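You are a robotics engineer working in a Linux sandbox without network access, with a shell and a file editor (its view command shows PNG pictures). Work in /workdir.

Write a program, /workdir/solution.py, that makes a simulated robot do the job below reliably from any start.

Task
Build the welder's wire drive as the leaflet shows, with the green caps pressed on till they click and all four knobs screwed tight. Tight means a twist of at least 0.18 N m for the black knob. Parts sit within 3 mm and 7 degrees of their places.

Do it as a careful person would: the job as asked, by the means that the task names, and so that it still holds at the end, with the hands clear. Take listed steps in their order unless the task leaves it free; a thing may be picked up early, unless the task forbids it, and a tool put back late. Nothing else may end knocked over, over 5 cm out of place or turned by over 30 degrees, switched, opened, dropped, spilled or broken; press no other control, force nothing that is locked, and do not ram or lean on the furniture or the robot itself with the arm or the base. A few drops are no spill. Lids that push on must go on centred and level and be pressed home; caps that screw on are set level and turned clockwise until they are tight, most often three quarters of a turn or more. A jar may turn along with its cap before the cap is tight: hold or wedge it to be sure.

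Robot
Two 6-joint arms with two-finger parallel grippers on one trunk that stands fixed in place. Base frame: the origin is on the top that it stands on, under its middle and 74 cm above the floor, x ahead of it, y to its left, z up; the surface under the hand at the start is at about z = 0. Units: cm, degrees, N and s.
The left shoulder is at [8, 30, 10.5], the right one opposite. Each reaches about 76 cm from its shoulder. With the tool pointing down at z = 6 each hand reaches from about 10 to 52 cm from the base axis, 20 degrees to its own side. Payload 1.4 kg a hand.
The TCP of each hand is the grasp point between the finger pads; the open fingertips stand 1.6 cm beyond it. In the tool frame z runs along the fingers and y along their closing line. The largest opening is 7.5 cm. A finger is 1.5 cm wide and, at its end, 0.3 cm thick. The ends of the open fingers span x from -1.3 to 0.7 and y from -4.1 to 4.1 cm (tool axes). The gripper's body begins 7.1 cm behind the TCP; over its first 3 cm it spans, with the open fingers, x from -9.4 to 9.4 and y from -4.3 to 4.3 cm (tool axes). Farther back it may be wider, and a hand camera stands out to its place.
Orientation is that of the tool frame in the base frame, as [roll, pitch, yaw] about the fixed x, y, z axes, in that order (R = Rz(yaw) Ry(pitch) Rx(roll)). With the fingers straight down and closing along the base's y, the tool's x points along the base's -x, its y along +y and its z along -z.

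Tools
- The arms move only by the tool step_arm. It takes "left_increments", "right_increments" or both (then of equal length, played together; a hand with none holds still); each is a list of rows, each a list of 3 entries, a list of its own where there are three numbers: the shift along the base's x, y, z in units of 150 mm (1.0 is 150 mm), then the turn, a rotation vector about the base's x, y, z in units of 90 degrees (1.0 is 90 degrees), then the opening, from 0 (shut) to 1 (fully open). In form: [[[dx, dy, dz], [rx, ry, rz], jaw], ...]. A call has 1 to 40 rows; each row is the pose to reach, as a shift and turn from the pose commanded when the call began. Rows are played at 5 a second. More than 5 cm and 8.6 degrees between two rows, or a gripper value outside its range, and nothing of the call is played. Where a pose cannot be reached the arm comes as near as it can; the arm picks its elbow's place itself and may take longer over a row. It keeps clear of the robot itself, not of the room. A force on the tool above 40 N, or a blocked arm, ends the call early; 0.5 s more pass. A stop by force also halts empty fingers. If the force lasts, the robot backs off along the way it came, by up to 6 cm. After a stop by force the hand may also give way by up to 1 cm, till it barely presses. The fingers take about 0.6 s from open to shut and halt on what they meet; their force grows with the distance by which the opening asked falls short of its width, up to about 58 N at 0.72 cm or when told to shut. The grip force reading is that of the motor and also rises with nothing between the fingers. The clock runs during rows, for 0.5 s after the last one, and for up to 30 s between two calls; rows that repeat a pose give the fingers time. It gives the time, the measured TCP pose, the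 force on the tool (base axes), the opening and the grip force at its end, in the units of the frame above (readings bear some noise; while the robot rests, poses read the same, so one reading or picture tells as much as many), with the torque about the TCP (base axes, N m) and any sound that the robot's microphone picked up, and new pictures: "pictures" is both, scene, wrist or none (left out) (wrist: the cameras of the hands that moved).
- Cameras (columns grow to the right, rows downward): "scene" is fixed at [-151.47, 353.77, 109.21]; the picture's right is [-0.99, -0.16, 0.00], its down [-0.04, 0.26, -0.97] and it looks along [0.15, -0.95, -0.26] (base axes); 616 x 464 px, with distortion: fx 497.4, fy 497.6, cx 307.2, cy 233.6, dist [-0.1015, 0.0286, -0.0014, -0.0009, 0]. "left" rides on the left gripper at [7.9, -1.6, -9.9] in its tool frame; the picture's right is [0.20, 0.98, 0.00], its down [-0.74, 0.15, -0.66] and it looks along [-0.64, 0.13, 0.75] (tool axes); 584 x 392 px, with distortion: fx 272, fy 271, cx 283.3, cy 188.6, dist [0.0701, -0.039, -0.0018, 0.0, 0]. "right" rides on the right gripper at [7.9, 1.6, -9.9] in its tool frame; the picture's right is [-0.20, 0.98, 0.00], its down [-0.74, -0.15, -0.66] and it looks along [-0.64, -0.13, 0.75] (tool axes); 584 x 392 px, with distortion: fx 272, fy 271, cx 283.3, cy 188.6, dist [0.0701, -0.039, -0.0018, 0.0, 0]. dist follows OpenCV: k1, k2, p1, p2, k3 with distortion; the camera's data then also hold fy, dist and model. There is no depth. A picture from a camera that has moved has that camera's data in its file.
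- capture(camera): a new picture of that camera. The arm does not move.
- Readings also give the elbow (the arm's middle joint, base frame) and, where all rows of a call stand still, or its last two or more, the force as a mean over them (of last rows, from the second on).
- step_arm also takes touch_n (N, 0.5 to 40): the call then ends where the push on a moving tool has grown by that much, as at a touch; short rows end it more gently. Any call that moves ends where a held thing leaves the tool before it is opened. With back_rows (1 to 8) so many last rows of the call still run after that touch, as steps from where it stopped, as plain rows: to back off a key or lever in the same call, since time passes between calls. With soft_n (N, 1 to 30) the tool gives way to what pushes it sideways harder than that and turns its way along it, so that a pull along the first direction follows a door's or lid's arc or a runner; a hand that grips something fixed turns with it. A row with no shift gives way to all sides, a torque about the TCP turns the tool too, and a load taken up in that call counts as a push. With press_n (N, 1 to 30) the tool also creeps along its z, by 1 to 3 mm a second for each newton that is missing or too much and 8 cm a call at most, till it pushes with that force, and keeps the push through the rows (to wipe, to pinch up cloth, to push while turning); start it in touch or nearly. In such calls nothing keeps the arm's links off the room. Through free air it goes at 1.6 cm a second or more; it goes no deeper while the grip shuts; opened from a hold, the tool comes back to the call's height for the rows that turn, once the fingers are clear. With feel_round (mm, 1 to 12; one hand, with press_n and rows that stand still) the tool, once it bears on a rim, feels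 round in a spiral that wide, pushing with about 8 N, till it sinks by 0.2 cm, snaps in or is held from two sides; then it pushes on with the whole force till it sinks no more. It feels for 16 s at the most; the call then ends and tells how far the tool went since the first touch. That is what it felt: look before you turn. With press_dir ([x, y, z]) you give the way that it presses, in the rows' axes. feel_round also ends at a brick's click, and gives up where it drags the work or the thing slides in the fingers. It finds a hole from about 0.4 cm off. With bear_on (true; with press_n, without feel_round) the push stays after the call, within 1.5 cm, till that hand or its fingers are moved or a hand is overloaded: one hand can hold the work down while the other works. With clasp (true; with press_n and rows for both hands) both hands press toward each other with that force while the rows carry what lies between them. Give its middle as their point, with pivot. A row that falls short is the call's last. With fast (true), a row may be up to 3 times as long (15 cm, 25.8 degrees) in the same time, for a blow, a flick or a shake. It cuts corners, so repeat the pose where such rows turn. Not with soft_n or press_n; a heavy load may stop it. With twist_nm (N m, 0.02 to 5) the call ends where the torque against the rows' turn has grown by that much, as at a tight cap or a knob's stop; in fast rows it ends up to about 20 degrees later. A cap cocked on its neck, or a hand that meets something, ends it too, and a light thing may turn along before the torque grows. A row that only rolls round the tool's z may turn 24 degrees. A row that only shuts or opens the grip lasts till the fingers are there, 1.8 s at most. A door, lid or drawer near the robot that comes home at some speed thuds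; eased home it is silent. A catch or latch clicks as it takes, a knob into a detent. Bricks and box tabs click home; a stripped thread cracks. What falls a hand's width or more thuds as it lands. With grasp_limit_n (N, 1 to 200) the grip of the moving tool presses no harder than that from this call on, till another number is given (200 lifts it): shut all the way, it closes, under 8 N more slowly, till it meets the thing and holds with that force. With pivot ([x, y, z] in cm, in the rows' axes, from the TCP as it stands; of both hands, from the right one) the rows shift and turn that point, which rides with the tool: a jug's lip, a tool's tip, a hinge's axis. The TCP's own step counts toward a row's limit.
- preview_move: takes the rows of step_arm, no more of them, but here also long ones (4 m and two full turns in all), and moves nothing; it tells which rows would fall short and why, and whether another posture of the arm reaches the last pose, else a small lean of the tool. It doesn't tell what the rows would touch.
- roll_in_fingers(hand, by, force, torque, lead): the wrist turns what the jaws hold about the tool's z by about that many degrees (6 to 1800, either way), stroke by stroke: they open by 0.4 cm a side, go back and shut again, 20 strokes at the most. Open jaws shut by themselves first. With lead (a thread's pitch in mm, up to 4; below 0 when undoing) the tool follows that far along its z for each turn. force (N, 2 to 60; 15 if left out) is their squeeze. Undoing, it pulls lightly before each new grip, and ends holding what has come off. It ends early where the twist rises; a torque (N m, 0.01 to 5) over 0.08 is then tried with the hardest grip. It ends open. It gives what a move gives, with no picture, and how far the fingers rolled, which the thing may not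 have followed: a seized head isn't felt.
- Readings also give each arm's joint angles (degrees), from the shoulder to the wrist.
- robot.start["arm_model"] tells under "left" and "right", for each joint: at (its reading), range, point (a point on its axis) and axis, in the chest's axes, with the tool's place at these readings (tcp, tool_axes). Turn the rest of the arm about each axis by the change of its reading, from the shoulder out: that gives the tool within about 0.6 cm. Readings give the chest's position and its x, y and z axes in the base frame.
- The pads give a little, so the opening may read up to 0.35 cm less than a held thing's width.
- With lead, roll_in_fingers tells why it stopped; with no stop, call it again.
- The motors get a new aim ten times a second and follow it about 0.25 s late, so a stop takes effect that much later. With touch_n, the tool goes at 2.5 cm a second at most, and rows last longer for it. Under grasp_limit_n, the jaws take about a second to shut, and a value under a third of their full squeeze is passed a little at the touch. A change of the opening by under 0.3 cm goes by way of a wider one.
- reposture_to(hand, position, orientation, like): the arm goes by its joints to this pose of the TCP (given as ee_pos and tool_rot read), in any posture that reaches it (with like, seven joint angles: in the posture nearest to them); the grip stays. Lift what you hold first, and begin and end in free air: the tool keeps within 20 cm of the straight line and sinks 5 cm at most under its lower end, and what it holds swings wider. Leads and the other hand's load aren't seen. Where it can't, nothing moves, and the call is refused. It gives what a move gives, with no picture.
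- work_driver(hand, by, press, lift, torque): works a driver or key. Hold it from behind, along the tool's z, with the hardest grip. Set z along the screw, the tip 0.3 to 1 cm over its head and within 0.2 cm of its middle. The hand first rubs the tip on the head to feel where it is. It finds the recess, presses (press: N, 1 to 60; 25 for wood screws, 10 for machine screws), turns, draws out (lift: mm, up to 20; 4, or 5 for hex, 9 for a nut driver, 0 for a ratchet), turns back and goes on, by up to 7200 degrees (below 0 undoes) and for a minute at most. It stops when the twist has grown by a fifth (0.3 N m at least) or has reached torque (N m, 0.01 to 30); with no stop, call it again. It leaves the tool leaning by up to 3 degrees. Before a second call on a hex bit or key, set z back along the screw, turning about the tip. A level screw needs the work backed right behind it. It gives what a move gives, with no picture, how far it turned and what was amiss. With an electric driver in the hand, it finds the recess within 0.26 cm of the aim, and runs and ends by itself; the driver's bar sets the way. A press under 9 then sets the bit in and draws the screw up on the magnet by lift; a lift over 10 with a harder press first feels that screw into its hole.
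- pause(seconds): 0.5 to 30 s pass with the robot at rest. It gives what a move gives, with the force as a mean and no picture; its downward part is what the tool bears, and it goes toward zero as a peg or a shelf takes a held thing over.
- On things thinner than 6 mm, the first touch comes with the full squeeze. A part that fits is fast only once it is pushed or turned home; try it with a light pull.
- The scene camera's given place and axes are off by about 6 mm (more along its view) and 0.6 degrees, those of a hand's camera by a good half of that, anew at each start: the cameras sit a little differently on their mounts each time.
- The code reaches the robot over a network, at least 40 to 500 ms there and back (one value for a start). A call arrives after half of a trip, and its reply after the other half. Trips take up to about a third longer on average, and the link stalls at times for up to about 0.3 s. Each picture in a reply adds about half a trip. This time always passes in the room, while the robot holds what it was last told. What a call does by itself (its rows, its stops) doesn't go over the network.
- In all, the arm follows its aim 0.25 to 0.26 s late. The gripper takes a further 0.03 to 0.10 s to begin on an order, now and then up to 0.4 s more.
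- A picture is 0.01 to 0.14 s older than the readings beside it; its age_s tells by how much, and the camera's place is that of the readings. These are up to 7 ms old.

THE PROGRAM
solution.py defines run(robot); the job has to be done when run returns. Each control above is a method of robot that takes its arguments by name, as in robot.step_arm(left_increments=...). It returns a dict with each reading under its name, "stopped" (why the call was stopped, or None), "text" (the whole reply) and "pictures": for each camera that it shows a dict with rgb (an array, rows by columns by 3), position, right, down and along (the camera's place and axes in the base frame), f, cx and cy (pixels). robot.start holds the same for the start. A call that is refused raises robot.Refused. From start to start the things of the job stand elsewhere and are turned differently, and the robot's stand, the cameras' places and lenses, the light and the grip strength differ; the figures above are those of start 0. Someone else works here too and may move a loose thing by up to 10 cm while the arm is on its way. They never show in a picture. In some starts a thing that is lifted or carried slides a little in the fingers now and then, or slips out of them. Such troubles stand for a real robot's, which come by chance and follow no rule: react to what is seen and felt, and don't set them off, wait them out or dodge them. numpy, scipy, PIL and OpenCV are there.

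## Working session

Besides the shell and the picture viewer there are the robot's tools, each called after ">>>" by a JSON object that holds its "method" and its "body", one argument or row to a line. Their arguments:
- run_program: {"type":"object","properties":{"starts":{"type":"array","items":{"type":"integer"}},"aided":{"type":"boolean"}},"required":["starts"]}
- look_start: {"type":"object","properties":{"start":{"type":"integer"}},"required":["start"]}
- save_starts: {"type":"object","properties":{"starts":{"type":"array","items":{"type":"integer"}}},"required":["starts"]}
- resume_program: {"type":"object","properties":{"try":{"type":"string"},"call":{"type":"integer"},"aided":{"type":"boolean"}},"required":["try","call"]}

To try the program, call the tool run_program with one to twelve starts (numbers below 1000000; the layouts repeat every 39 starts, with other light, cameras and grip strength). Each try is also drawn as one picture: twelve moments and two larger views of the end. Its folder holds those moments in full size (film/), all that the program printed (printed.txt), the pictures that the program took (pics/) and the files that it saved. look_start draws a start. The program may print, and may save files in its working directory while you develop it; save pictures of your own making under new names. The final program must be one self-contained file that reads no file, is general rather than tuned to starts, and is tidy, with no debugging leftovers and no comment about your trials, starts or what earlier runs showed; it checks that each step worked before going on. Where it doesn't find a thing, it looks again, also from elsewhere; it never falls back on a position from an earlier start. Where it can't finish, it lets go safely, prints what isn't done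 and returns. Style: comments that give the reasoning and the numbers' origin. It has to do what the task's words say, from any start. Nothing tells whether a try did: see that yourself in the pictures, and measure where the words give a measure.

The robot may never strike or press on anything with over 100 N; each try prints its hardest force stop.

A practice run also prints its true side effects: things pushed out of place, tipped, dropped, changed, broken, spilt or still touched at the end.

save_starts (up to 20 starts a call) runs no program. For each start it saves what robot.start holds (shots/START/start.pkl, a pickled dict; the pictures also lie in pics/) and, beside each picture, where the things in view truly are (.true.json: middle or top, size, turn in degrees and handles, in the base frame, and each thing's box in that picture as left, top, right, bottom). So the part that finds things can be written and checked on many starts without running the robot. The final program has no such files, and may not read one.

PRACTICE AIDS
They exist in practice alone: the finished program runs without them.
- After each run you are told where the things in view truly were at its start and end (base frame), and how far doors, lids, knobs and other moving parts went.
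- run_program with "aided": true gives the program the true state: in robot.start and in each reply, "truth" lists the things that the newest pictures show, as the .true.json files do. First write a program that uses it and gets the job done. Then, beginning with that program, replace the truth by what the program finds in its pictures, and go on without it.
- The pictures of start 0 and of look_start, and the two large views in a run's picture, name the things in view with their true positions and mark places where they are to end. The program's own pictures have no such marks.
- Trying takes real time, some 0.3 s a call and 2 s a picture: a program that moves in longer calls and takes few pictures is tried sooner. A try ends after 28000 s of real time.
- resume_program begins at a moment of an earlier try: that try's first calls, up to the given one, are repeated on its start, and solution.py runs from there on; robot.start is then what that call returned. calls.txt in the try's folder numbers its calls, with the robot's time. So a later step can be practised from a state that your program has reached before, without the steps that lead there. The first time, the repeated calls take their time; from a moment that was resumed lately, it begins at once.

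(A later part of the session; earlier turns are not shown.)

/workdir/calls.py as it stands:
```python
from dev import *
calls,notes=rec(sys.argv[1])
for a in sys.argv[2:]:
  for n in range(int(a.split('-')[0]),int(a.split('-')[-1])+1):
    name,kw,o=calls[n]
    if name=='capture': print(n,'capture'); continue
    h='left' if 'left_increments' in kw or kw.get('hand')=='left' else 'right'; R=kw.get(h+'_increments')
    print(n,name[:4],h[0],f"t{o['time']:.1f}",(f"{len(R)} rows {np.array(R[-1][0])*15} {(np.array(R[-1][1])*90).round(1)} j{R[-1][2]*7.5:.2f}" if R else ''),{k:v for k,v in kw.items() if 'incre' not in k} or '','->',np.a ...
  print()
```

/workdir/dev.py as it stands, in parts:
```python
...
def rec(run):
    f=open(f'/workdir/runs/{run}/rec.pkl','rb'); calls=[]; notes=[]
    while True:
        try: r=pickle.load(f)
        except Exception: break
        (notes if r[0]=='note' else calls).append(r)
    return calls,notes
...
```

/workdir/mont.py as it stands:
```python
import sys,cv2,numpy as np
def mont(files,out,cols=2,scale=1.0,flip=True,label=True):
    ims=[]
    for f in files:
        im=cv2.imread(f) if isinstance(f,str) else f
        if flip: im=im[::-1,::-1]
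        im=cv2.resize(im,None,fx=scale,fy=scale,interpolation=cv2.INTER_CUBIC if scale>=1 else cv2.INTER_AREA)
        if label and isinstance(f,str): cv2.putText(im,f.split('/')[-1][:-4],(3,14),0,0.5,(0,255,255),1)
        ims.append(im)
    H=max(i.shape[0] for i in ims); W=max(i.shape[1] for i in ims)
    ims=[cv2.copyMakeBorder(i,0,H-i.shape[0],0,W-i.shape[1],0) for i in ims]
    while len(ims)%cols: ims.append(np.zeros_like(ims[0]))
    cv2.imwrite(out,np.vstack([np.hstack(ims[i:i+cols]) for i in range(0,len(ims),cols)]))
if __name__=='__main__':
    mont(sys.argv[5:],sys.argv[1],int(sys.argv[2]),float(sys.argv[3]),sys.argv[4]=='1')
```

```bash
cd /workdir; for r in runs/013*; do echo $r; grep -v '  body\|at grasp\|STATE' $r/log.txt | cut -c1-260; done
```

```text
runs/013_start4
23 49s c26 ['right'] ['roller', 'knob'] 7 11
23 49s c27 TROUBLE no free way for the left arm
23 49s c27 TROUBLE no free way for the left arm
23 49s c27 TROUBLE no free way for the left arm
23 49s c28 TROUBLE no free way for the left arm
23 49s c28 TROUBLE no free way for the left arm
23 49s c29 TROUBLE no free way for the left arm
23 49s c29 TROUBLE no free way for the left arm
23 49s c29 TROUBLE no free way for the left arm
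23 49s c30 TROUBLE no free way for the left arm
23 49s c30 TROUBLE no free way for the left arm
23 49s c30 TROUBLE no free way for the left arm
23 49s c30 TROUBLE no free way for the left arm
23 49s c30 Traceback (most recent call last):
  File "solution.py", line 1775, in run
    part=min((p for p in s.bench.loose if p.kind==seat.kind),key=lambda p:s.route(p,seat).cost+3*p.failures)
ValueError: min() iterable argument is empty

runs/013_start9
35 92s c13 ['right', 'left'] [] 15 16
38 105s c15 approach gear [ 19.03 -20.44   0.7 ] 0 right cost 3.5 lean 0 score 13.0 [0.28 0.56] False TRUE [ 0.22 -0.02 -0.1 ] tilt 0 yaw -27.0
45 113s c15   hold w 4.56 sup 0.58 [ 0.07 -0.01 -0.01] [-0.25  0.61  0.11]
45 113s c15 fit_in cost 0.5 lean 1 [ 36.   2. 112.  63.  92. -54.]
47 117s c15   hold w 4.56 sup 0.59 [-0.03 -0.01  0.04] [-0.12  0.18  0.03]
47 117s c16   part [0.   0.09 4.97] tilt 0.4 TRUE [-0.01  0.01 -0.12] tilt 1 yaw -89.0
50 119s c16   above [-0.02  0.    4.12]
51 121s c16   down 2.92 [0.11 0.08 3.14] [1.2, -0.3, 0.2]
52 122s c16   down 1.72 [0.09 0.19 2.46] [1.2, 0.9, 6.8]
53 137s c16    >> stopped in row 3 (right hand): it sank and bears again, or is held from two sides; the commanded pose is now the measured one | the right tool went since the first touch: [-0.13, -0.08, -2.3]
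53 137s c16   felt [-0.08 -0.02  0.2 ] [0.2, 0.0, -0.3]
54 137s c16   hold w 4.56 sup 0.51 [ 0.02  0.   -0.05] [ 0.22 -0.52  0.06]
54 137s c16   part [-0.07 -0.04  0.22] tilt 3.0 TRUE [ 0.02  0.04 -0.07] tilt 3 yaw -90.0
58 141s c16   RESULT gear TRUE [-0.01  0.   -0.05] tilt 0 yaw -90.0
60 149s c18 approach arm [ 43.6  -33.35   2.4 ] 0 right cost 4.0 lean 2 score 8.3 [0.96 0.85] False TRUE [0.11 0.34 0.2 ] tilt 0 yaw -54.0
62 151s c19 approach arm [ 43.55 -33.18   2.57] 0 right cost 3.4 lean 6 score 10.6 [0.25 0.43] False TRUE [0.17 0.17 0.03] tilt 0 yaw -54.0
69 160s c19   hold w 2.11 sup 0.63 [-0.08  0.09 -0.15] [ 0.82 -0.64 -2.37]
69 160s c19 fit_in cost 0.9 lean 8 [ 27.   5. 110.  63. 101. -93.]
71 166s c19   hold w 2.11 sup 0.58 [-0.01  0.01  0.02] [0.56 0.11 0.28]
71 166s c19   part [ 0.19 -0.01  4.76] tilt 0.5 TRUE [ 0.08 -0.13  0.2 ] tilt 1 yaw 123.0
73 168s c19   above [-0.02 -0.03  4.17]
74 169s c19   down 2.97 [ 0.03 -0.02  2.78] [0.8, 0.5, 0.8]
75 170s c19   down 1.77 [0.02 0.01 1.7 ] [2.5, 2.9, 1.5]
76 171s c19   down 0.57 [ 0.03 -0.    0.57] [0.6, 0.3, 0.7]
77 172s c19   down -0.30 [ 0.03 -0.01 -0.2 ] [0.8, 0.9, 2.0]
78 172s c19   hold w 2.11 sup 0.43 [ 0.03  0.   -0.07] [-0.59  0.94 -0.29]
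78 172s c19   part [ 0.07 -0.02 -0.07] tilt 0.9 TRUE [ 0.05 -0.15  0.08] tilt 1 yaw 124.0
82 176s c19   RESULT arm TRUE [ 0.01 -0.07 -0.02] tilt 0 yaw 124.0
84 180s c21 approach steel [ 40.55 -48.23   1.48] 0 right cost 4.2 lean 1 score 10.0 [0.41 2.8 ] False TRUE [0.09 0.08 0.02] tilt 0 yaw 97.0
92 189s c21   hold w 3.60 sup 0.67 [-0.15 -0.02  0.12] [ 0.5  -1.26  0.47]
92 189s c21 fit_in cost 0.5 lean 1 [ 38.  -5. 116.  67.  93. -97.]
94 192s c21   hold w 3.60 sup 0.62 [-0.01 -0.01  0.02] [ 0.95  0.5  -1.19]
94 192s c21   part [-0.28 -0.19  3.51] tilt 0.9 TRUE [ 0.08 -0.11  0.14] tilt 2 yaw 159.0
97 195s c21   above [-0.    0.01  2.87]
98 196s c21   down 1.67 [0.14 0.07 1.97] [2.3, 2.6, 0.5]
99 197s c21   down 0.47 [0.18 0.02 1.01] [-1.0, -0.4, 3.3]
100 198s c21   down -0.30 [0.13 0.05 0.98] [-0.2, 1.6, 9.1]
101 208s c21    >> stopped in row 3 (right hand): it sank and bears again, or is held from two sides; the commanded pose is now the measured one | the right tool went since the first touch: [-0.16, 0.02, -1.21]
101 208s c21   felt [-0.04  0.04 -0.18] [-0.8, 0.4, -0.2]
102 208s c21   hold w 3.60 sup 0.57 [-0.01  0.   -0.04] [ 0.13 -2.58 -1.92]
102 208s c21   part [-0.16  0.09 -0.07] tilt 3.8 TRUE [ 0.12 -0.06  0.12] tilt 2 yaw 159.0
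106 211s c21   RESULT steel TRUE [-0.01  0.   -0.05] tilt 0 yaw 159.0
108 219s c23 approach roller [ 31.66 -54.7    0.44] 0 right cost 3.8 lean 10 score 8.5 [0.78 1.19] False TRUE [0.06 0.2  0.16] tilt 0 yaw -2.0
117 228s c23   hold w 2.83 sup 0.77 [-0.03 -0.02  0.14] [-0.07  4.    0.14]
117 228s c23 fit_in cost 0.9 lean 11 [ 24.   2. 108.  57.  97.  21.]
119 232s c23   hold w 2.83 sup 0.71 [-0.   -0.    0.01] [-0.1  -0.14 -0.12]
119 232s c23   part [0.07 0.18 3.21] tilt 1.0 TRUE [-0.22  0.03  0.14] tilt 3 yaw 77.0
119 232s c23   carrier sup 0.52 len 371 [-0.08  0.08  0.03]
121 234s c23   above [ 0.01 -0.06  2.63]
122 235s c23   down 1.43 [-0.03 -0.08  1.86] [1.7, 0.3, 5.1]
123 236s c23   down 0.23 [ 0.02 -0.04  1.8 ] [0.9, 0.5, 11.6]
124 241s c23    >> stopped in row 3 (right hand): it sank and bears again, or is held from two sides; the commanded pose is now the measured one | the right tool went since the first touch: [0.06, 0.1, -2.01]
124 241s c23   felt [ 0.03  0.12 -0.14] [0.1, -0.3, -1.0]
125 241s c23   hold w 2.83 sup 0.48 [ 0.01 -0.01 -0.02] [ 0.27 -0.12  0.15]
125 241s c24   part [ 0.07 -0.09 -0.1 ] tilt 0.7 TRUE [-0.12  0.    0.12] tilt 2 yaw 77.0
125 241s c24   carrier sup 0.43 len 262 [ 0.03  0.05 -0.04]
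129 245s c24   carrier sup 0.46 len 302 [ 0.03  0.09 -0.05]
129 245s c24   RESULT roller TRUE [-0.01  0.02 -0.  ] tilt 0 yaw 77.0
131 250s c26 approach cap [ 23.16 -31.32   1.67] 0 right cost 3.7 lean 3 score 9.7 [0.13 2.87] False TRUE [ 0.09 -0.02 -0.07] tilt 0 yaw -78.0
138 258s c26   hold w 1.49 sup 0.74 [-0.13 -0.02  0.03] [ 0.12 -0.74  0.04]
138 258s c26 fit_in cost 0.6 lean 0 [20. 11. 96. 71. 92. 31.]
140 261s c26   hold w 1.49 sup 0.74 [ 0.   -0.01  0.01] [ 0.2   0.84 -0.02]
140 261s c26   part [-0.52 -0.06  1.98] tilt 0.4 TRUE [ 17.55  39.71 -10.47] tilt 90 yaw -88.0
140 261s c26   carrier sup 0.45 len 252 [ 0.04  0.11 -0.03]
145 265s c26   above [0.06 0.02 1.47]
146 266s c26   down 0.27 [ 0.09 -0.03  0.71] [1.5, 1.1, 3.5]
147 267s c26   down -0.30 [ 0.08 -0.02  0.67] [1.6, 0.5, 7.9]
148 271s c26    >> stopped in row 3 (right hand): it sank and bears again, or is held from two sides; the commanded pose is now the measured one | the right tool went since the first touch: [0.1, -0.2, -0.78] | heard: snap
148 271s c26   felt [ 0.13 -0.17 -0.04] [-0.1, -0.1, -1.3]
149 271s c26   hold w 1.49 sup 0.79 [ 0.01  0.   -0.01] [ 0.09  0.05 -0.  ]
149 271s c26   part [-0.15 -0.06 -0.04] tilt 1.5 TRUE [17.79 39.42 -8.47] tilt 90 yaw -88.0
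149 271s c26   carrier sup 0.45 len 157 [ 0.05  0.14 -0.03]
150 274s c26    press12 [ 0.12 -0.16 -0.22] [ 0.9 -2.2  0.1] F [3.2, 0.7, 12.4] [-0.16, 0.12, 0.0] w 1.49 32.8
151 274s c26       TRUE [17.93 39.34 -8.51] tilt 90 yaw -88.0
152 277s c26    press18 [ 0.07 -0.12 -0.28] [ 1.3 -3.1  0. ] F [2.3, 0.7, 18.7] [-0.25, 0.12, 0.03] w 1.49 32.6
153 277s c26       TRUE [17.93 39.34 -8.51] tilt 90 yaw -88.0
154 280s c26    press25 [ 0.03 -0.16 -0.36] [ 1.8 -4.2  0. ] F [-0.5, -1.1, 24.4] [-0.34, 0.16, 0.0] w 1.49 32.7
155 280s c26       TRUE [17.93 39.34 -8.51] tilt 90 yaw -88.0
156 283s c27    relaxed [ 0.08 -0.12 -0.22] [ 1.5 -3.1  0. ] F [-3.9, -2.1, 5.8] [-0.12, -0.05, -0.01] w 1.49 32.9
161 288s c27   carrier sup 0.50 len 185 [ 0.04  0.07 -0.03]
161 288s c27   RESULT cap TRUE [17.87 39.31 -8.51] tilt 90 yaw -88.0
163 292s c28 approach knob [ 22.68 -47.83   2.28] 0 right cost 2.7 lean 4 score 11.0 [0.24 3.85] False TRUE [ 0.17  0.19 -0.48] tilt 0 yaw 42.0
169 298s c28   hold w 2.57 sup 0.54 [-0.06 -0.    0.06] [-0.84  0.36 -3.13]
169 298s c28 fit_in cost 0.3 lean 1 [ 22.   4. 104.  70.  92. -94.]
171 303s c28   hold w 2.57 sup 0.50 [-0.05  0.01  0.04] [-0.33 -1.11 -1.85]
171 303s c28   part [ 0.01 -0.02  2.3 ] tilt 1.5 TRUE [ 0.01 -0.1  -0.1 ] tilt 2 yaw 157.0
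173 305s c28   above [ 0.02 -0.01  1.6 ]
174 306s c28   down 0.40 [0.03 0.05 0.65] [3.5, 0.6, 3.6]
175 307s c28   down -0.30 [0.01 0.07 0.63] [2.3, 2.2, 8.1]
176 324s c28    >> None | the right tool went since the first touch: [-0.01, -0.02, -0.3]
177 327s c28   felt [-0.03  0.2   0.28] [-1.8, -2.5, 4.7]
178 327s c28   hold w 2.57 sup 0.50 [ 0.05 -0.01 -0.4 ] [-0.5  -4.47 -1.26]
178 327s c28   part [ 0.07 -0.03  0.81] tilt 2.8 TRUE [-0.01  0.04 -0.31] tilt 0 yaw 160.0
179 334s c28    >> None | fingers rolled: 120.0 | strokes: 2
179 334s c28    rolled [-0.3   0.81  0.14] [   5.8   -1.9 -119.2] F [0.4, 0.4, 2.1] [-0.1, 0.0, 0.03] w 4.08 0.1
180 334s c28       TRUE [-2.77 36.61 -7.9 ] tilt 0 yaw 118.0
181 397s c28    >> None | fingers rolled: 112.0 | strokes: 3
181 397s c28    rolled [ 0.09  0.17 -0.99] [ -4.7  -0.7 138.7] F [0.0, -0.1, 0.1] [0.02, 0.0, -0.01] w 7.49 0.1
182 397s c28       TRUE [-0.07  0.01  0.5 ] tilt 0 yaw -67.0
183 464s c28    >> None | fingers rolled: 3.0 | strokes: 3
183 464s c28    rolled [ 0.31 -0.7  -2.06] [ -5.5  -1.3 130.8] F [0.8, 0.0, 0.1] [-0.03, 0.03, 0.01] w 7.44 0.0
184 464s c29       TRUE [-0.07  0.01  0.5 ] tilt 0 yaw -70.0
185 532s c29    >> the grip shut on nothing | fingers rolled: 1.0 | strokes: 1 | stopped: the grip shut on nothing
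185 532s c29    rolled [ 0.12 -2.17 -2.69] [ -5.2   2.2 129.8] F [-0.2, 0.6, 0.5] [0.01, 0.04, -0.01] w 0.0 0.0
186 532s c29       TRUE [-2.77 36.61 -7.9 ] tilt 0 yaw 118.0
190 535s c29   RESULT knob TRUE [-2.77 36.61 -7.9 ] tilt 0 yaw 118.0
192 539s c30 approach knob [ 28.96 -30.97   2.17] 0 right cost 3.1 lean 3 score 10.8 [0.36 6.53] False TRUE [-0.01  0.03 -0.37] tilt 0 yaw -53.0
198 546s c30   hold w 2.52 sup 0.49 [-0.18 -0.01  0.17] [-0.61  0.99  4.22]
198 546s c30 fit_in cost 0.4 lean 7 [ 42.  -8. 116.  69.  99. -97.]
200 554s c30   hold w 2.52 sup 0.49 [-0.03 -0.01  0.03] [-0.59 -0.74  0.95]
200 554s c31   part [-0.07 -0.1   2.22] tilt 1.0 TRUE [  3.8   32.14 -10.12] tilt 0 yaw 118.0
205 558s c31   above [0.06 0.07 1.59]
206 560s c31   down 0.39 [0.04 0.07 1.12] [0.8, 0.7, 4.0]
207 577s c31    >> None | the right tool went since the first touch: [-0.11, 0.09, 0.03]
208 580s c31   felt [-0.24  0.43  1.03] [-0.7, -0.5, 5.6]
209 580s c31   hold w 2.52 sup 0.50 [ 0.08  0.01 -0.09] [ 0.34  1.01 -1.63]
209 580s c31   part [0.12 0.14 1.22] tilt 7.1 TRUE [ 3.73 31.85 -9.11] tilt 0 yaw 118.0
209 580s c31 range -95 15
210 584s c31    stroke tw0.15 F15 [-0.32  0.34  0.54] [  2.   -4.6 -92.7] F [2.2, -1.3, 9.9] [-0.04, 0.06, 0.07] w 2.52 32.8
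211 584s c31       TRUE [ 3.63 32.   -7.9 ] tilt 0 yaw 118.0
213 586s c31    >> None | right hand out of reach, approached as far as the arm can: row 1 (row 1: the arm can't take that pose from this posture; short by 0.0 cm and 5.0 degrees)
213 586s c31 TROUBLE step_arm was refused: row 1 steps farther than a row can; nothing moved
220 596s c32 approach knob [34.42 12.3   2.06] 0 right cost 4.8 lean 7 score 10.6 [0.33 2.38] False TRUE [-0.28 -0.04 -0.26] tilt 0 yaw 118.0
229 606s c32   hold w 2.57 sup 0.49 [0.01 0.02 0.09] [-0.21 -0.52  7.06]
229 606s c32 fit_in cost 2.7 lean 8 [ 14.   2. 108.  72.  85.  67.]
231 614s c33   hold w 2.57 sup 0.49 [ 0.11  0.01 -0.13] [ 0.52  0.97 -1.23]
231 614s c33   part [-0.34  0.27  2.82] tilt 0.7 TRUE [ 0.18 -0.2  -0.42] tilt 1 yaw -107.0
236 618s c33   above [-0.44  0.25  2.14]
237 619s c33    >> stopped in row 3 (right hand): the force on the tool passed its limit at 40 N (the readings are from after the stop); the commanded pose is now the measured one | 
237 619s c33   down 0.94 [-0.99  0.44  2.88] [2.4, 0.3, 1.5]
238 637s c33    >> None | the right tool went since the first touch: [-0.04, -0.08, 0.05]
239 640s c33   felt [-1.04  0.1   2.76] [-1.7, 0.7, 5.4]
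240 640s c33   hold w 2.57 sup 0.47 [-0.05  0.01 -0.01] [-0.38 -3.02  1.17]
240 640s c33   part [-0.9   0.37  2.85] tilt 5.7 TRUE [ 0.17 -0.13 -0.34] tilt 6 yaw -108.0
240 640s c33 range -45 45
241 642s c33    stroke tw0.15 F15 [-0.58 -0.23  2.76] [  7.   -1.  -44.4] F [1.4, -0.5, 8.2] [0.07, 0.05, 0.03] w 2.57 36.4
242 642s c33       TRUE [-0.37 -0.3   2.5 ] tilt 5 yaw -152.0
245 648s c33    back [-0.93 -0.04  1.56] [ 5.9  1.6 43.9] F [-2.8, -1.4, -1.3] [0.07, -0.01, -0.04] w 3.48 0.1
247 653s c33    stroke tw0.15 F15 [-0.21  0.7   1.55] [  9.3  -3.6 -45.2] F [3.8, 3.1, 1.0] [-0.07, 0.14, 0.0] w 2.62 13.3
248 653s c33       TRUE [-0.17  0.    2.4 ] tilt 2 yaw 126.0
251 658s c33    back [-0.87 -0.05  1.7 ] [ 6.1  2.4 43.9] F [3.5, 1.9, 1.4] [-0.02, 0.09, -0.04] w 3.5 0.1
253 664s c33    stroke tw0.15 F15 [-0.26  0.77  1.74] [  9.   -3.9 -45. ] F [4.3, 2.9, 0.9] [0.04, -0.01, 0.07] w 2.59 13.3
254 664s c33       TRUE [-0.17  0.3   2.4 ] tilt 3 yaw 37.0
257 669s c33    back [-0.87  0.08  1.99] [ 6.5  2.4 44.4] F [0.6, -0.5, 1.9] [-0.02, 0.02, -0.01] w 3.5 0.1
259 676s c33    stroke tw0.15 F15 [-0.29  0.73  2.08] [  9.2  -3.8 -44.9] F [4.6, 1.3, 0.8] [0.07, 0.04, 0.07] w 2.64 14.3
260 676s c34       TRUE [-0.07  0.8   2.6 ] tilt 6 yaw -36.0
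263 681s c34    back [-0.96 -0.04  2.17] [ 6.4  2.2 43.9] F [-2.2, -0.7, -1.1] [-0.01, -0.01, -0.02] w 3.53 0.2
265 687s c34    stroke tw0.15 F15 [-0.71  0.29  2.26] [  7.2  -4.6 -45.7] F [-0.8, -1.0, 0.8] [-0.03, -0.06, 0.03] w 0.0 0.1
266 687s c34       TRUE [ 0.13  4.3  -2.  ] tilt 99 yaw -15.0
269 692s c34    back [-0.8   0.36  2.4 ] [ 6.8  1.9 44.2] F [-2.1, 0.7, -0.9] [0.06, 0.0, -0.03] w 3.5 0.0
271 698s c34    stroke tw0.15 F15 [-0.54  0.47  2.17] [  7.5  -4.1 -45.4] F [2.3, 0.9, 1.0] [0.0, 0.0, 0.03] w 0.0 10.0
272 698s c34       TRUE [ 0.13  4.3  -2.  ] tilt 99 yaw -11.0
275 704s c34    back [-1.83  0.09  2.28] [ 4.4  2.7 44. ] F [-4.4, -1.1, -2.5] [0.02, 0.0, -0.04] w 3.5 0.2
277 711s c34    stroke tw0.15 F15 [-1.15  0.56  2.25] [  6.9  -2.8 -44.8] F [-0.9, -1.2, 1.6] [0.01, 0.09, 0.05] w 0.0 11.7
278 711s c34       TRUE [ 0.03  4.   -2.1 ] tilt 100 yaw 30.0
281 716s c34    back [-0.84  0.32  2.25] [ 6.1  1.8 44.4] F [-1.5, -0.6, -1.3] [0.07, -0.02, 0.0] w 3.5 0.1
283 722s c34    stroke tw0.15 F15 [-0.56  0.52  2.19] [  7.5  -4.5 -45.8] F [-1.5, 0.3, -0.6] [-0.03, -0.08, -0.03] w 0.0 10.0
284 722s c34       TRUE [ 0.03  4.   -2.1 ] tilt 100 yaw 30.0
287 727s c34    back [-1.5   0.29  2.26] [ 4.9  2.5 44.7] F [0.1, 0.1, 0.4] [0.03, 0.01, -0.05] w 3.5 0.1
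289 734s c34    stroke tw0.15 F15 [-1.11  0.57  2.24] [  7.3  -3.4 -45. ] F [3.1, -0.2, 4.0] [0.02, 0.1, 0.07] w 0.0 9.5
290 734s c34       TRUE [ 0.03  4.   -2.1 ] tilt 100 yaw 30.0
293 740s c34    back [-0.97  0.32  2.26] [ 6.2  2.  44.4] F [-3.0, -1.8, -3.4] [0.05, -0.06, 0.0] w 3.5 0.0
295 747s c34    stroke tw0.15 F15 [-0.57  0.56  2.18] [  7.5  -4.3 -45.3] F [-0.6, -2.0, 0.4] [-0.05, -0.08, 0.04] w 0.0 6.8
296 747s c34       TRUE [ 0.03  4.   -2.1 ] tilt 100 yaw 30.0
299 752s c34    back [-1.65  0.28  2.35] [ 4.7  2.5 44.5] F [-3.0, -0.8, -2.1] [0.05, -0.03, -0.07] w 3.5 0.0
301 760s c34    stroke tw0.15 F15 [-1.08  0.53  2.24] [  7.1  -2.8 -45.2] F [2.5, 0.6, 1.3] [0.05, 0.02, 0.07] w 0.0 8.4
302 760s c34       TRUE [ 0.03  4.   -2.1 ] tilt 100 yaw 30.0
305 765s c34    back [-0.93  0.36  2.22] [ 6.5  2.  44.4] F [1.6, 0.6, 1.0] [0.05, 0.08, -0.04] w 3.5 0.0
307 771s c34    stroke tw0.15 F15 [-0.56  0.49  2.22] [  7.5  -3.9 -45.3] F [2.8, 0.3, 1.7] [0.0, -0.01, 0.0] w 0.0 7.1
308 771s c34       TRUE [ 0.03  4.   -2.1 ] tilt 100 yaw 30.0
311 776s c34    back [-1.21  0.2   2.42] [ 5.5  2.6 44.7] F [-5.5, -1.5, -1.8] [0.06, 0.03, -0.04] w 3.5 0.0
313 783s c34    stroke tw0.15 F15 [-0.57  0.54  2.21] [  7.2  -3.9 -45.6] F [2.6, -0.6, 1.3] [0.03, 0.03, 0.03] w 0.0 10.6
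314 783s c34       TRUE [ 0.03  4.   -2.1 ] tilt 100 yaw 30.0
317 788s c34    back [-0.91  0.37  2.42] [ 6.1  2.1 44.1] F [-3.0, -0.6, -2.6] [0.04, -0.05, -0.05] w 3.5 0.1
319 795s c34    stroke tw0.15 F15 [-0.57  0.52  2.18] [  7.6  -4.  -45.1] F [1.2, -0.4, -0.7] [0.02, -0.03, 0.06] w 0.0 11.2
320 795s c34       TRUE [ 0.03  4.   -2.1 ] tilt 100 yaw 30.0
323 800s c34    back [-1.41  0.19  2.36] [ 5.2  2.8 44.7] F [-3.6, -1.6, -1.6] [0.04, 0.0, -0.05] w 3.5 0.2
325 808s c34    stroke tw0.15 F15 [-0.94  0.56  2.27] [  7.4  -3.6 -45.2] F [-0.6, -0.7, 0.8] [0.03, -0.01, 0.06] w 0.0 13.1
326 808s c35       TRUE [ 0.03  4.   -2.1 ] tilt 100 yaw 30.0
329 813s c35    back [-0.98  0.3   2.13] [ 5.9  1.7 44. ] F [-0.3, 0.5, -0.5] [0.01, 0.02, -0.06] w 3.5 0.1
331 820s c35    stroke tw0.15 F15 [-0.9   0.48  2.26] [  6.9  -4.1 -44.8] F [0.4, -0.7, 2.7] [-0.03, 0.02, 0.03] w 0.0 1.1
332 820s c35       TRUE [ 0.03  4.   -2.1 ] tilt 100 yaw 30.0
335 825s c35    back [-1.18  0.32  2.43] [ 6.3  2.3 44.7] F [-1.1, -1.2, -0.4] [0.03, 0.02, -0.04] w 3.5 0.1
339 831s c35    >> None | right hand out of reach, approached as far as the arm can: row 4 (row 4: joint 4 at its end (1 is at the shoulder); short by 0.6 cm and 0.0 degrees)
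340 832s c35    >> None | right hand out of reach, approached as far as the arm can: row 1 (row 1: joint 4 at its end (1 is at the shoulder); short by 1.0 cm and 0.0 degrees)
341 832s c35   RESULT knob TRUE [ 0.03  4.   -2.1 ] tilt 100 yaw 30.0
```

```bash
cd /workdir && RAW=1 python see.py 013_start9 z 140 149 161 171 178 180 182 184 200 209 211 231; python calls.py 013_start9 179-185 210-216; python - <<'E'
from dev import *
calls,notes=rec('013_start9')
for n in range(140,342):
    if calls[n][0]=='capture' and n in (140,149,161,171,178,180,182,184,186,190,192,200,209,211,220,231,341): print(n,len(calls[n][2]['truth']),[(t['name'][-4:],t['centre'],t['yaw'],{k:v for k,v in t.items() if k not in('name','centre','yaw','size','box','boxes')}) for t in calls[n][2]['truth'] if t['name'][-4:] in ('knob',' cap') and t['centre'][2]>5])
print(calls[181][2]['text']); print(calls[181][2].keys())
E
ls runs/013_start9 runs/013_start9/film
```

```text
179 roll r t334.1  {'hand': 'right', 'by': 120, 'force': 20, 'torque': 0.25, 'lead': 1.5} -> [ 35.6  -22.31  10.95] [-178.3    6.2  177. ] w 4.08 0.1 F [0.4, 0.4, 2.1] [-0.1, 0.0, 0.03] 
180 capture
181 roll r t397.4  {'hand': 'right', 'by': 240, 'force': 20, 'torque': 0.25, 'lead': 1.5} -> [ 35.97 -23.15   9.79] [175.6   0.6  75.1] w 7.49 0.1 F [0.0, -0.1, 0.1] [0.02, 0.0, -0.01] 
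182 capture
183 roll r t464.3  {'hand': 'right', 'by': 720, 'force': 20, 'torque': 0.25, 'lead': 1.5} -> [ 36.19 -24.04   8.75] [174.7  -0.4  67.2] w 7.44 0.0 F [0.8, 0.0, 0.1] [-0.03, 0.03, 0.01] 
184 capture
185 roll r t532.1  {'hand': 'right', 'by': 720, 'force': 20, 'torque': 0.25, 'lead': 1.5} -> [ 36.01 -25.54   8.12] [174.9   2.4  66.1] w 0.0 0.0 F [-0.2, 0.6, 0.5] [0.01, 0.04, -0.01] the grip shut on nothing

210 step r t583.6 14 rows [ 0.19  0.16 -1.12] [  3.8  -0.2 -94.1] j0.00 {'twist_nm': 0.15} -> [ 29.21 -17.82  11.5 ] [-172.4   -4.3 -134.7] w 2.52 32.8 F [2.2, -1.3, 9.9] [-0.04, 0.06, 0.07] 
211 capture
212 step r t584.5 1 rows [-0.33 -0.19  0.19] [ 3.4 -6.1  2.6] j0.00  -> [ 29.09 -17.88  11.62] [-170.9    2.3 -133.3] w 2.52 32.8 F [3.2, 0.8, 13.3] [-0.05, 0.01, -0.04] 
213 step r t586.1 1 rows [0. 0. 0.] [0. 0. 0.] j3.50  -> [ 29.26 -18.04  11.8 ] [-170.3    2.4 -133.2] w 3.53 0.0 F [-1.6, 0.1, 1.2] [-0.04, -0.01, 0.05] 
214 step r t587.0 1 rows [0. 0. 0.] [0. 0. 0.] j3.50  -> [ 29.26 -18.04  11.8 ] [-170.3    2.4 -133.2] w 3.53 0.0 F [0.1, -0.1, 0.5] [-0.06, 0.01, 0.0] 
215 step r t587.9 1 rows [0. 0. 0.] [0. 0. 0.] j4.33  -> [ 29.23 -18.    11.79] [-170.5    2.4 -133.2] w 4.32 0.1 F [0.2, -0.9, 0.0] [-0.03, -0.02, 0.01] 
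216 step r t589.1 3 rows [ 0.02 -0.01  2.  ] [-0.  0. -0.] j4.33  -> [ 28.39 -17.72  11.91] [-169.6    1.9 -133.2] w 4.34 0.3 F [0.8, -2.6, -1.9] [0.01, -0.05, 0.03] 

140 16 []
149 16 []
161 16 []
171 16 [(' cap', [32.7, -18.6, 9.4], -31.0, {'tilt': 0, 'foot_top_z': [8.7, 10.1]}), ('knob', [35.7, -23.3, 11.9], 157.0, {'tilt': 2, 'foot_top_z': [10.9, 12.8]})]
178 16 [(' cap', [32.7, -18.6, 9.4], -31.0, {'tilt': 0, 'foot_top_z': [8.7, 10.1]}), ('knob', [35.7, -23.2, 10.2], 160.0, {'tilt': 0, 'foot_top_z': [9.3, 11.2]})]
180 16 []
182 16 [(' cap', [32.7, -18.6, 9.4], -31.0, {'tilt': 0, 'foot_top_z': [8.7, 10.1]}), ('knob', [35.7, -23.2, 10.2], -67.0, {'tilt': 0, 'foot_top_z': [9.3, 11.1]})]
184 16 [(' cap', [32.9, -18.6, 9.4], -32.0, {'tilt': 0, 'foot_top_z': [8.7, 10.1]}), ('knob', [35.7, -23.2, 10.2], -70.0, {'tilt': 0, 'foot_top_z': [9.3, 11.1]})]
186 16 [(' cap', [32.9, -18.6, 9.4], -32.0, {'tilt': 0, 'foot_top_z': [8.7, 10.1]})]
190 16 [(' cap', [32.9, -18.6, 9.4], -32.0, {'tilt': 0, 'foot_top_z': [8.7, 10.1]})]
192 16 [(' cap', [32.9, -18.6, 9.4], -32.0, {'tilt': 0, 'foot_top_z': [8.7, 10.1]}), ('knob', [35.7, -23.2, 10.2], -40.0, {'tilt': 0, 'foot_top_z': [9.3, 11.1]})]
200 16 [(' cap', [32.9, -18.6, 9.4], -32.0, {'tilt': 0, 'foot_top_z': [8.7, 10.1]})]
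209 16 [(' cap', [32.9, -18.6, 9.4], -32.0, {'tilt': 0, 'foot_top_z': [8.7, 10.1]})]
211 16 []
220 16 [(' cap', [32.8, -18.6, 9.4], -32.0, {'tilt': 0, 'foot_top_z': [8.7, 10.1]}), ('knob', [35.7, -23.2, 10.2], -40.0, {'tilt': 0, 'foot_top_z': [9.3, 11.1]})]
231 16 [('knob', [29.1, -18.5, 12.1], -107.0, {'tilt': 1, 'foot_top_z': [11.2, 13.1]}), (' cap', [32.8, -18.6, 9.4], -32.0, {'tilt': 0, 'foot_top_z': [8.7, 10.1]}), ('knob', [35.7, -23.2, 10.2], -40.0, {'tilt': 0, 'foot_top_z': [9.3, 11.1]})]
341 16 [('knob', [29.4, -14.6, 7.6], 30.0, {'tilt': 100, 'foot_top_z': [5.9, 9.4]})]
time: 397.4
left_ee_pos: [33.96, 29.74, 42.33]
left_tool_rot: [178.4, 74.9, 178.3]
left_wrist_force: [0.3, 0.5, -0.3]
left_mean force: [-0.13, 0.03, -0.07]
left_torque: [0.0, 0.0, 0.01]
left_width: 0.43
left_finger_force: 0.1
left_joint angles: [1.2, -28.5, 0.0, 83.0, 50.5, 91.1, -0.1]
left_elbow: [-4.61, 30.19, 33.7]
right_ee_pos: [35.97, -23.15, 9.79]
right_tool_rot: [175.6, 0.6, 75.1]
right_wrist_force: [0.0, -0.1, 0.1]
right_mean force: [-1.33, -0.16, -0.55]
right_torque: [0.02, 0.0, -0.01]
right_width: 7.49
right_finger_force: 0.1
right_joint angles: [6.4, 0.7, 0.0, 110.2, 65.3, 92.2, 111.2]
right_elbow: [8.3, -29.71, 36.9]
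chest position: [-0.01, 0.0, 10.5]
chest axes: [[1.0, 0.0, 0.0], [0.0, 1.0, 0.0], [0.0, 0.0, 1.0]]
fingers rolled: 112.0
strokes: 3
dict_keys(['stopped', 'text', 'time', 'left_ee_pos', 'left_tool_rot', 'left_wrist_force', 'left_mean force', 'left_torque', 'left_width', 'left_finger_force', 'left_joint angles', 'left_elbow', 'right_ee_pos', 'right_tool_rot', 'right_wrist_force', 'right_mean force', 'right_torque', 'right_width', 'right_finger_force', 'right_joint angles', 'right_elbow', 'chest position', 'chest axes', 'fingers rolled', 'strokes', 'truth', 'pictures'])
runs/013_start9:
calls.txt
film
film.png
log.txt
map.png
pics
printed.txt
rec.pkl
solution.py
state_141.0.pkl
state_176.1.pkl
state_210.9.pkl
state_244.9.pkl
state_288.1.pkl
state_535.4.pkl
state_92.1.pkl

runs/013_start9/film:
00_0s.png
01_27s.png
02_55s.png
03_80s.png
04_111s.png
05_158s.png
06_196s.png
07_245s.png
08_324s.png
09_532s.png
10_683s.png
11_832s.png
```

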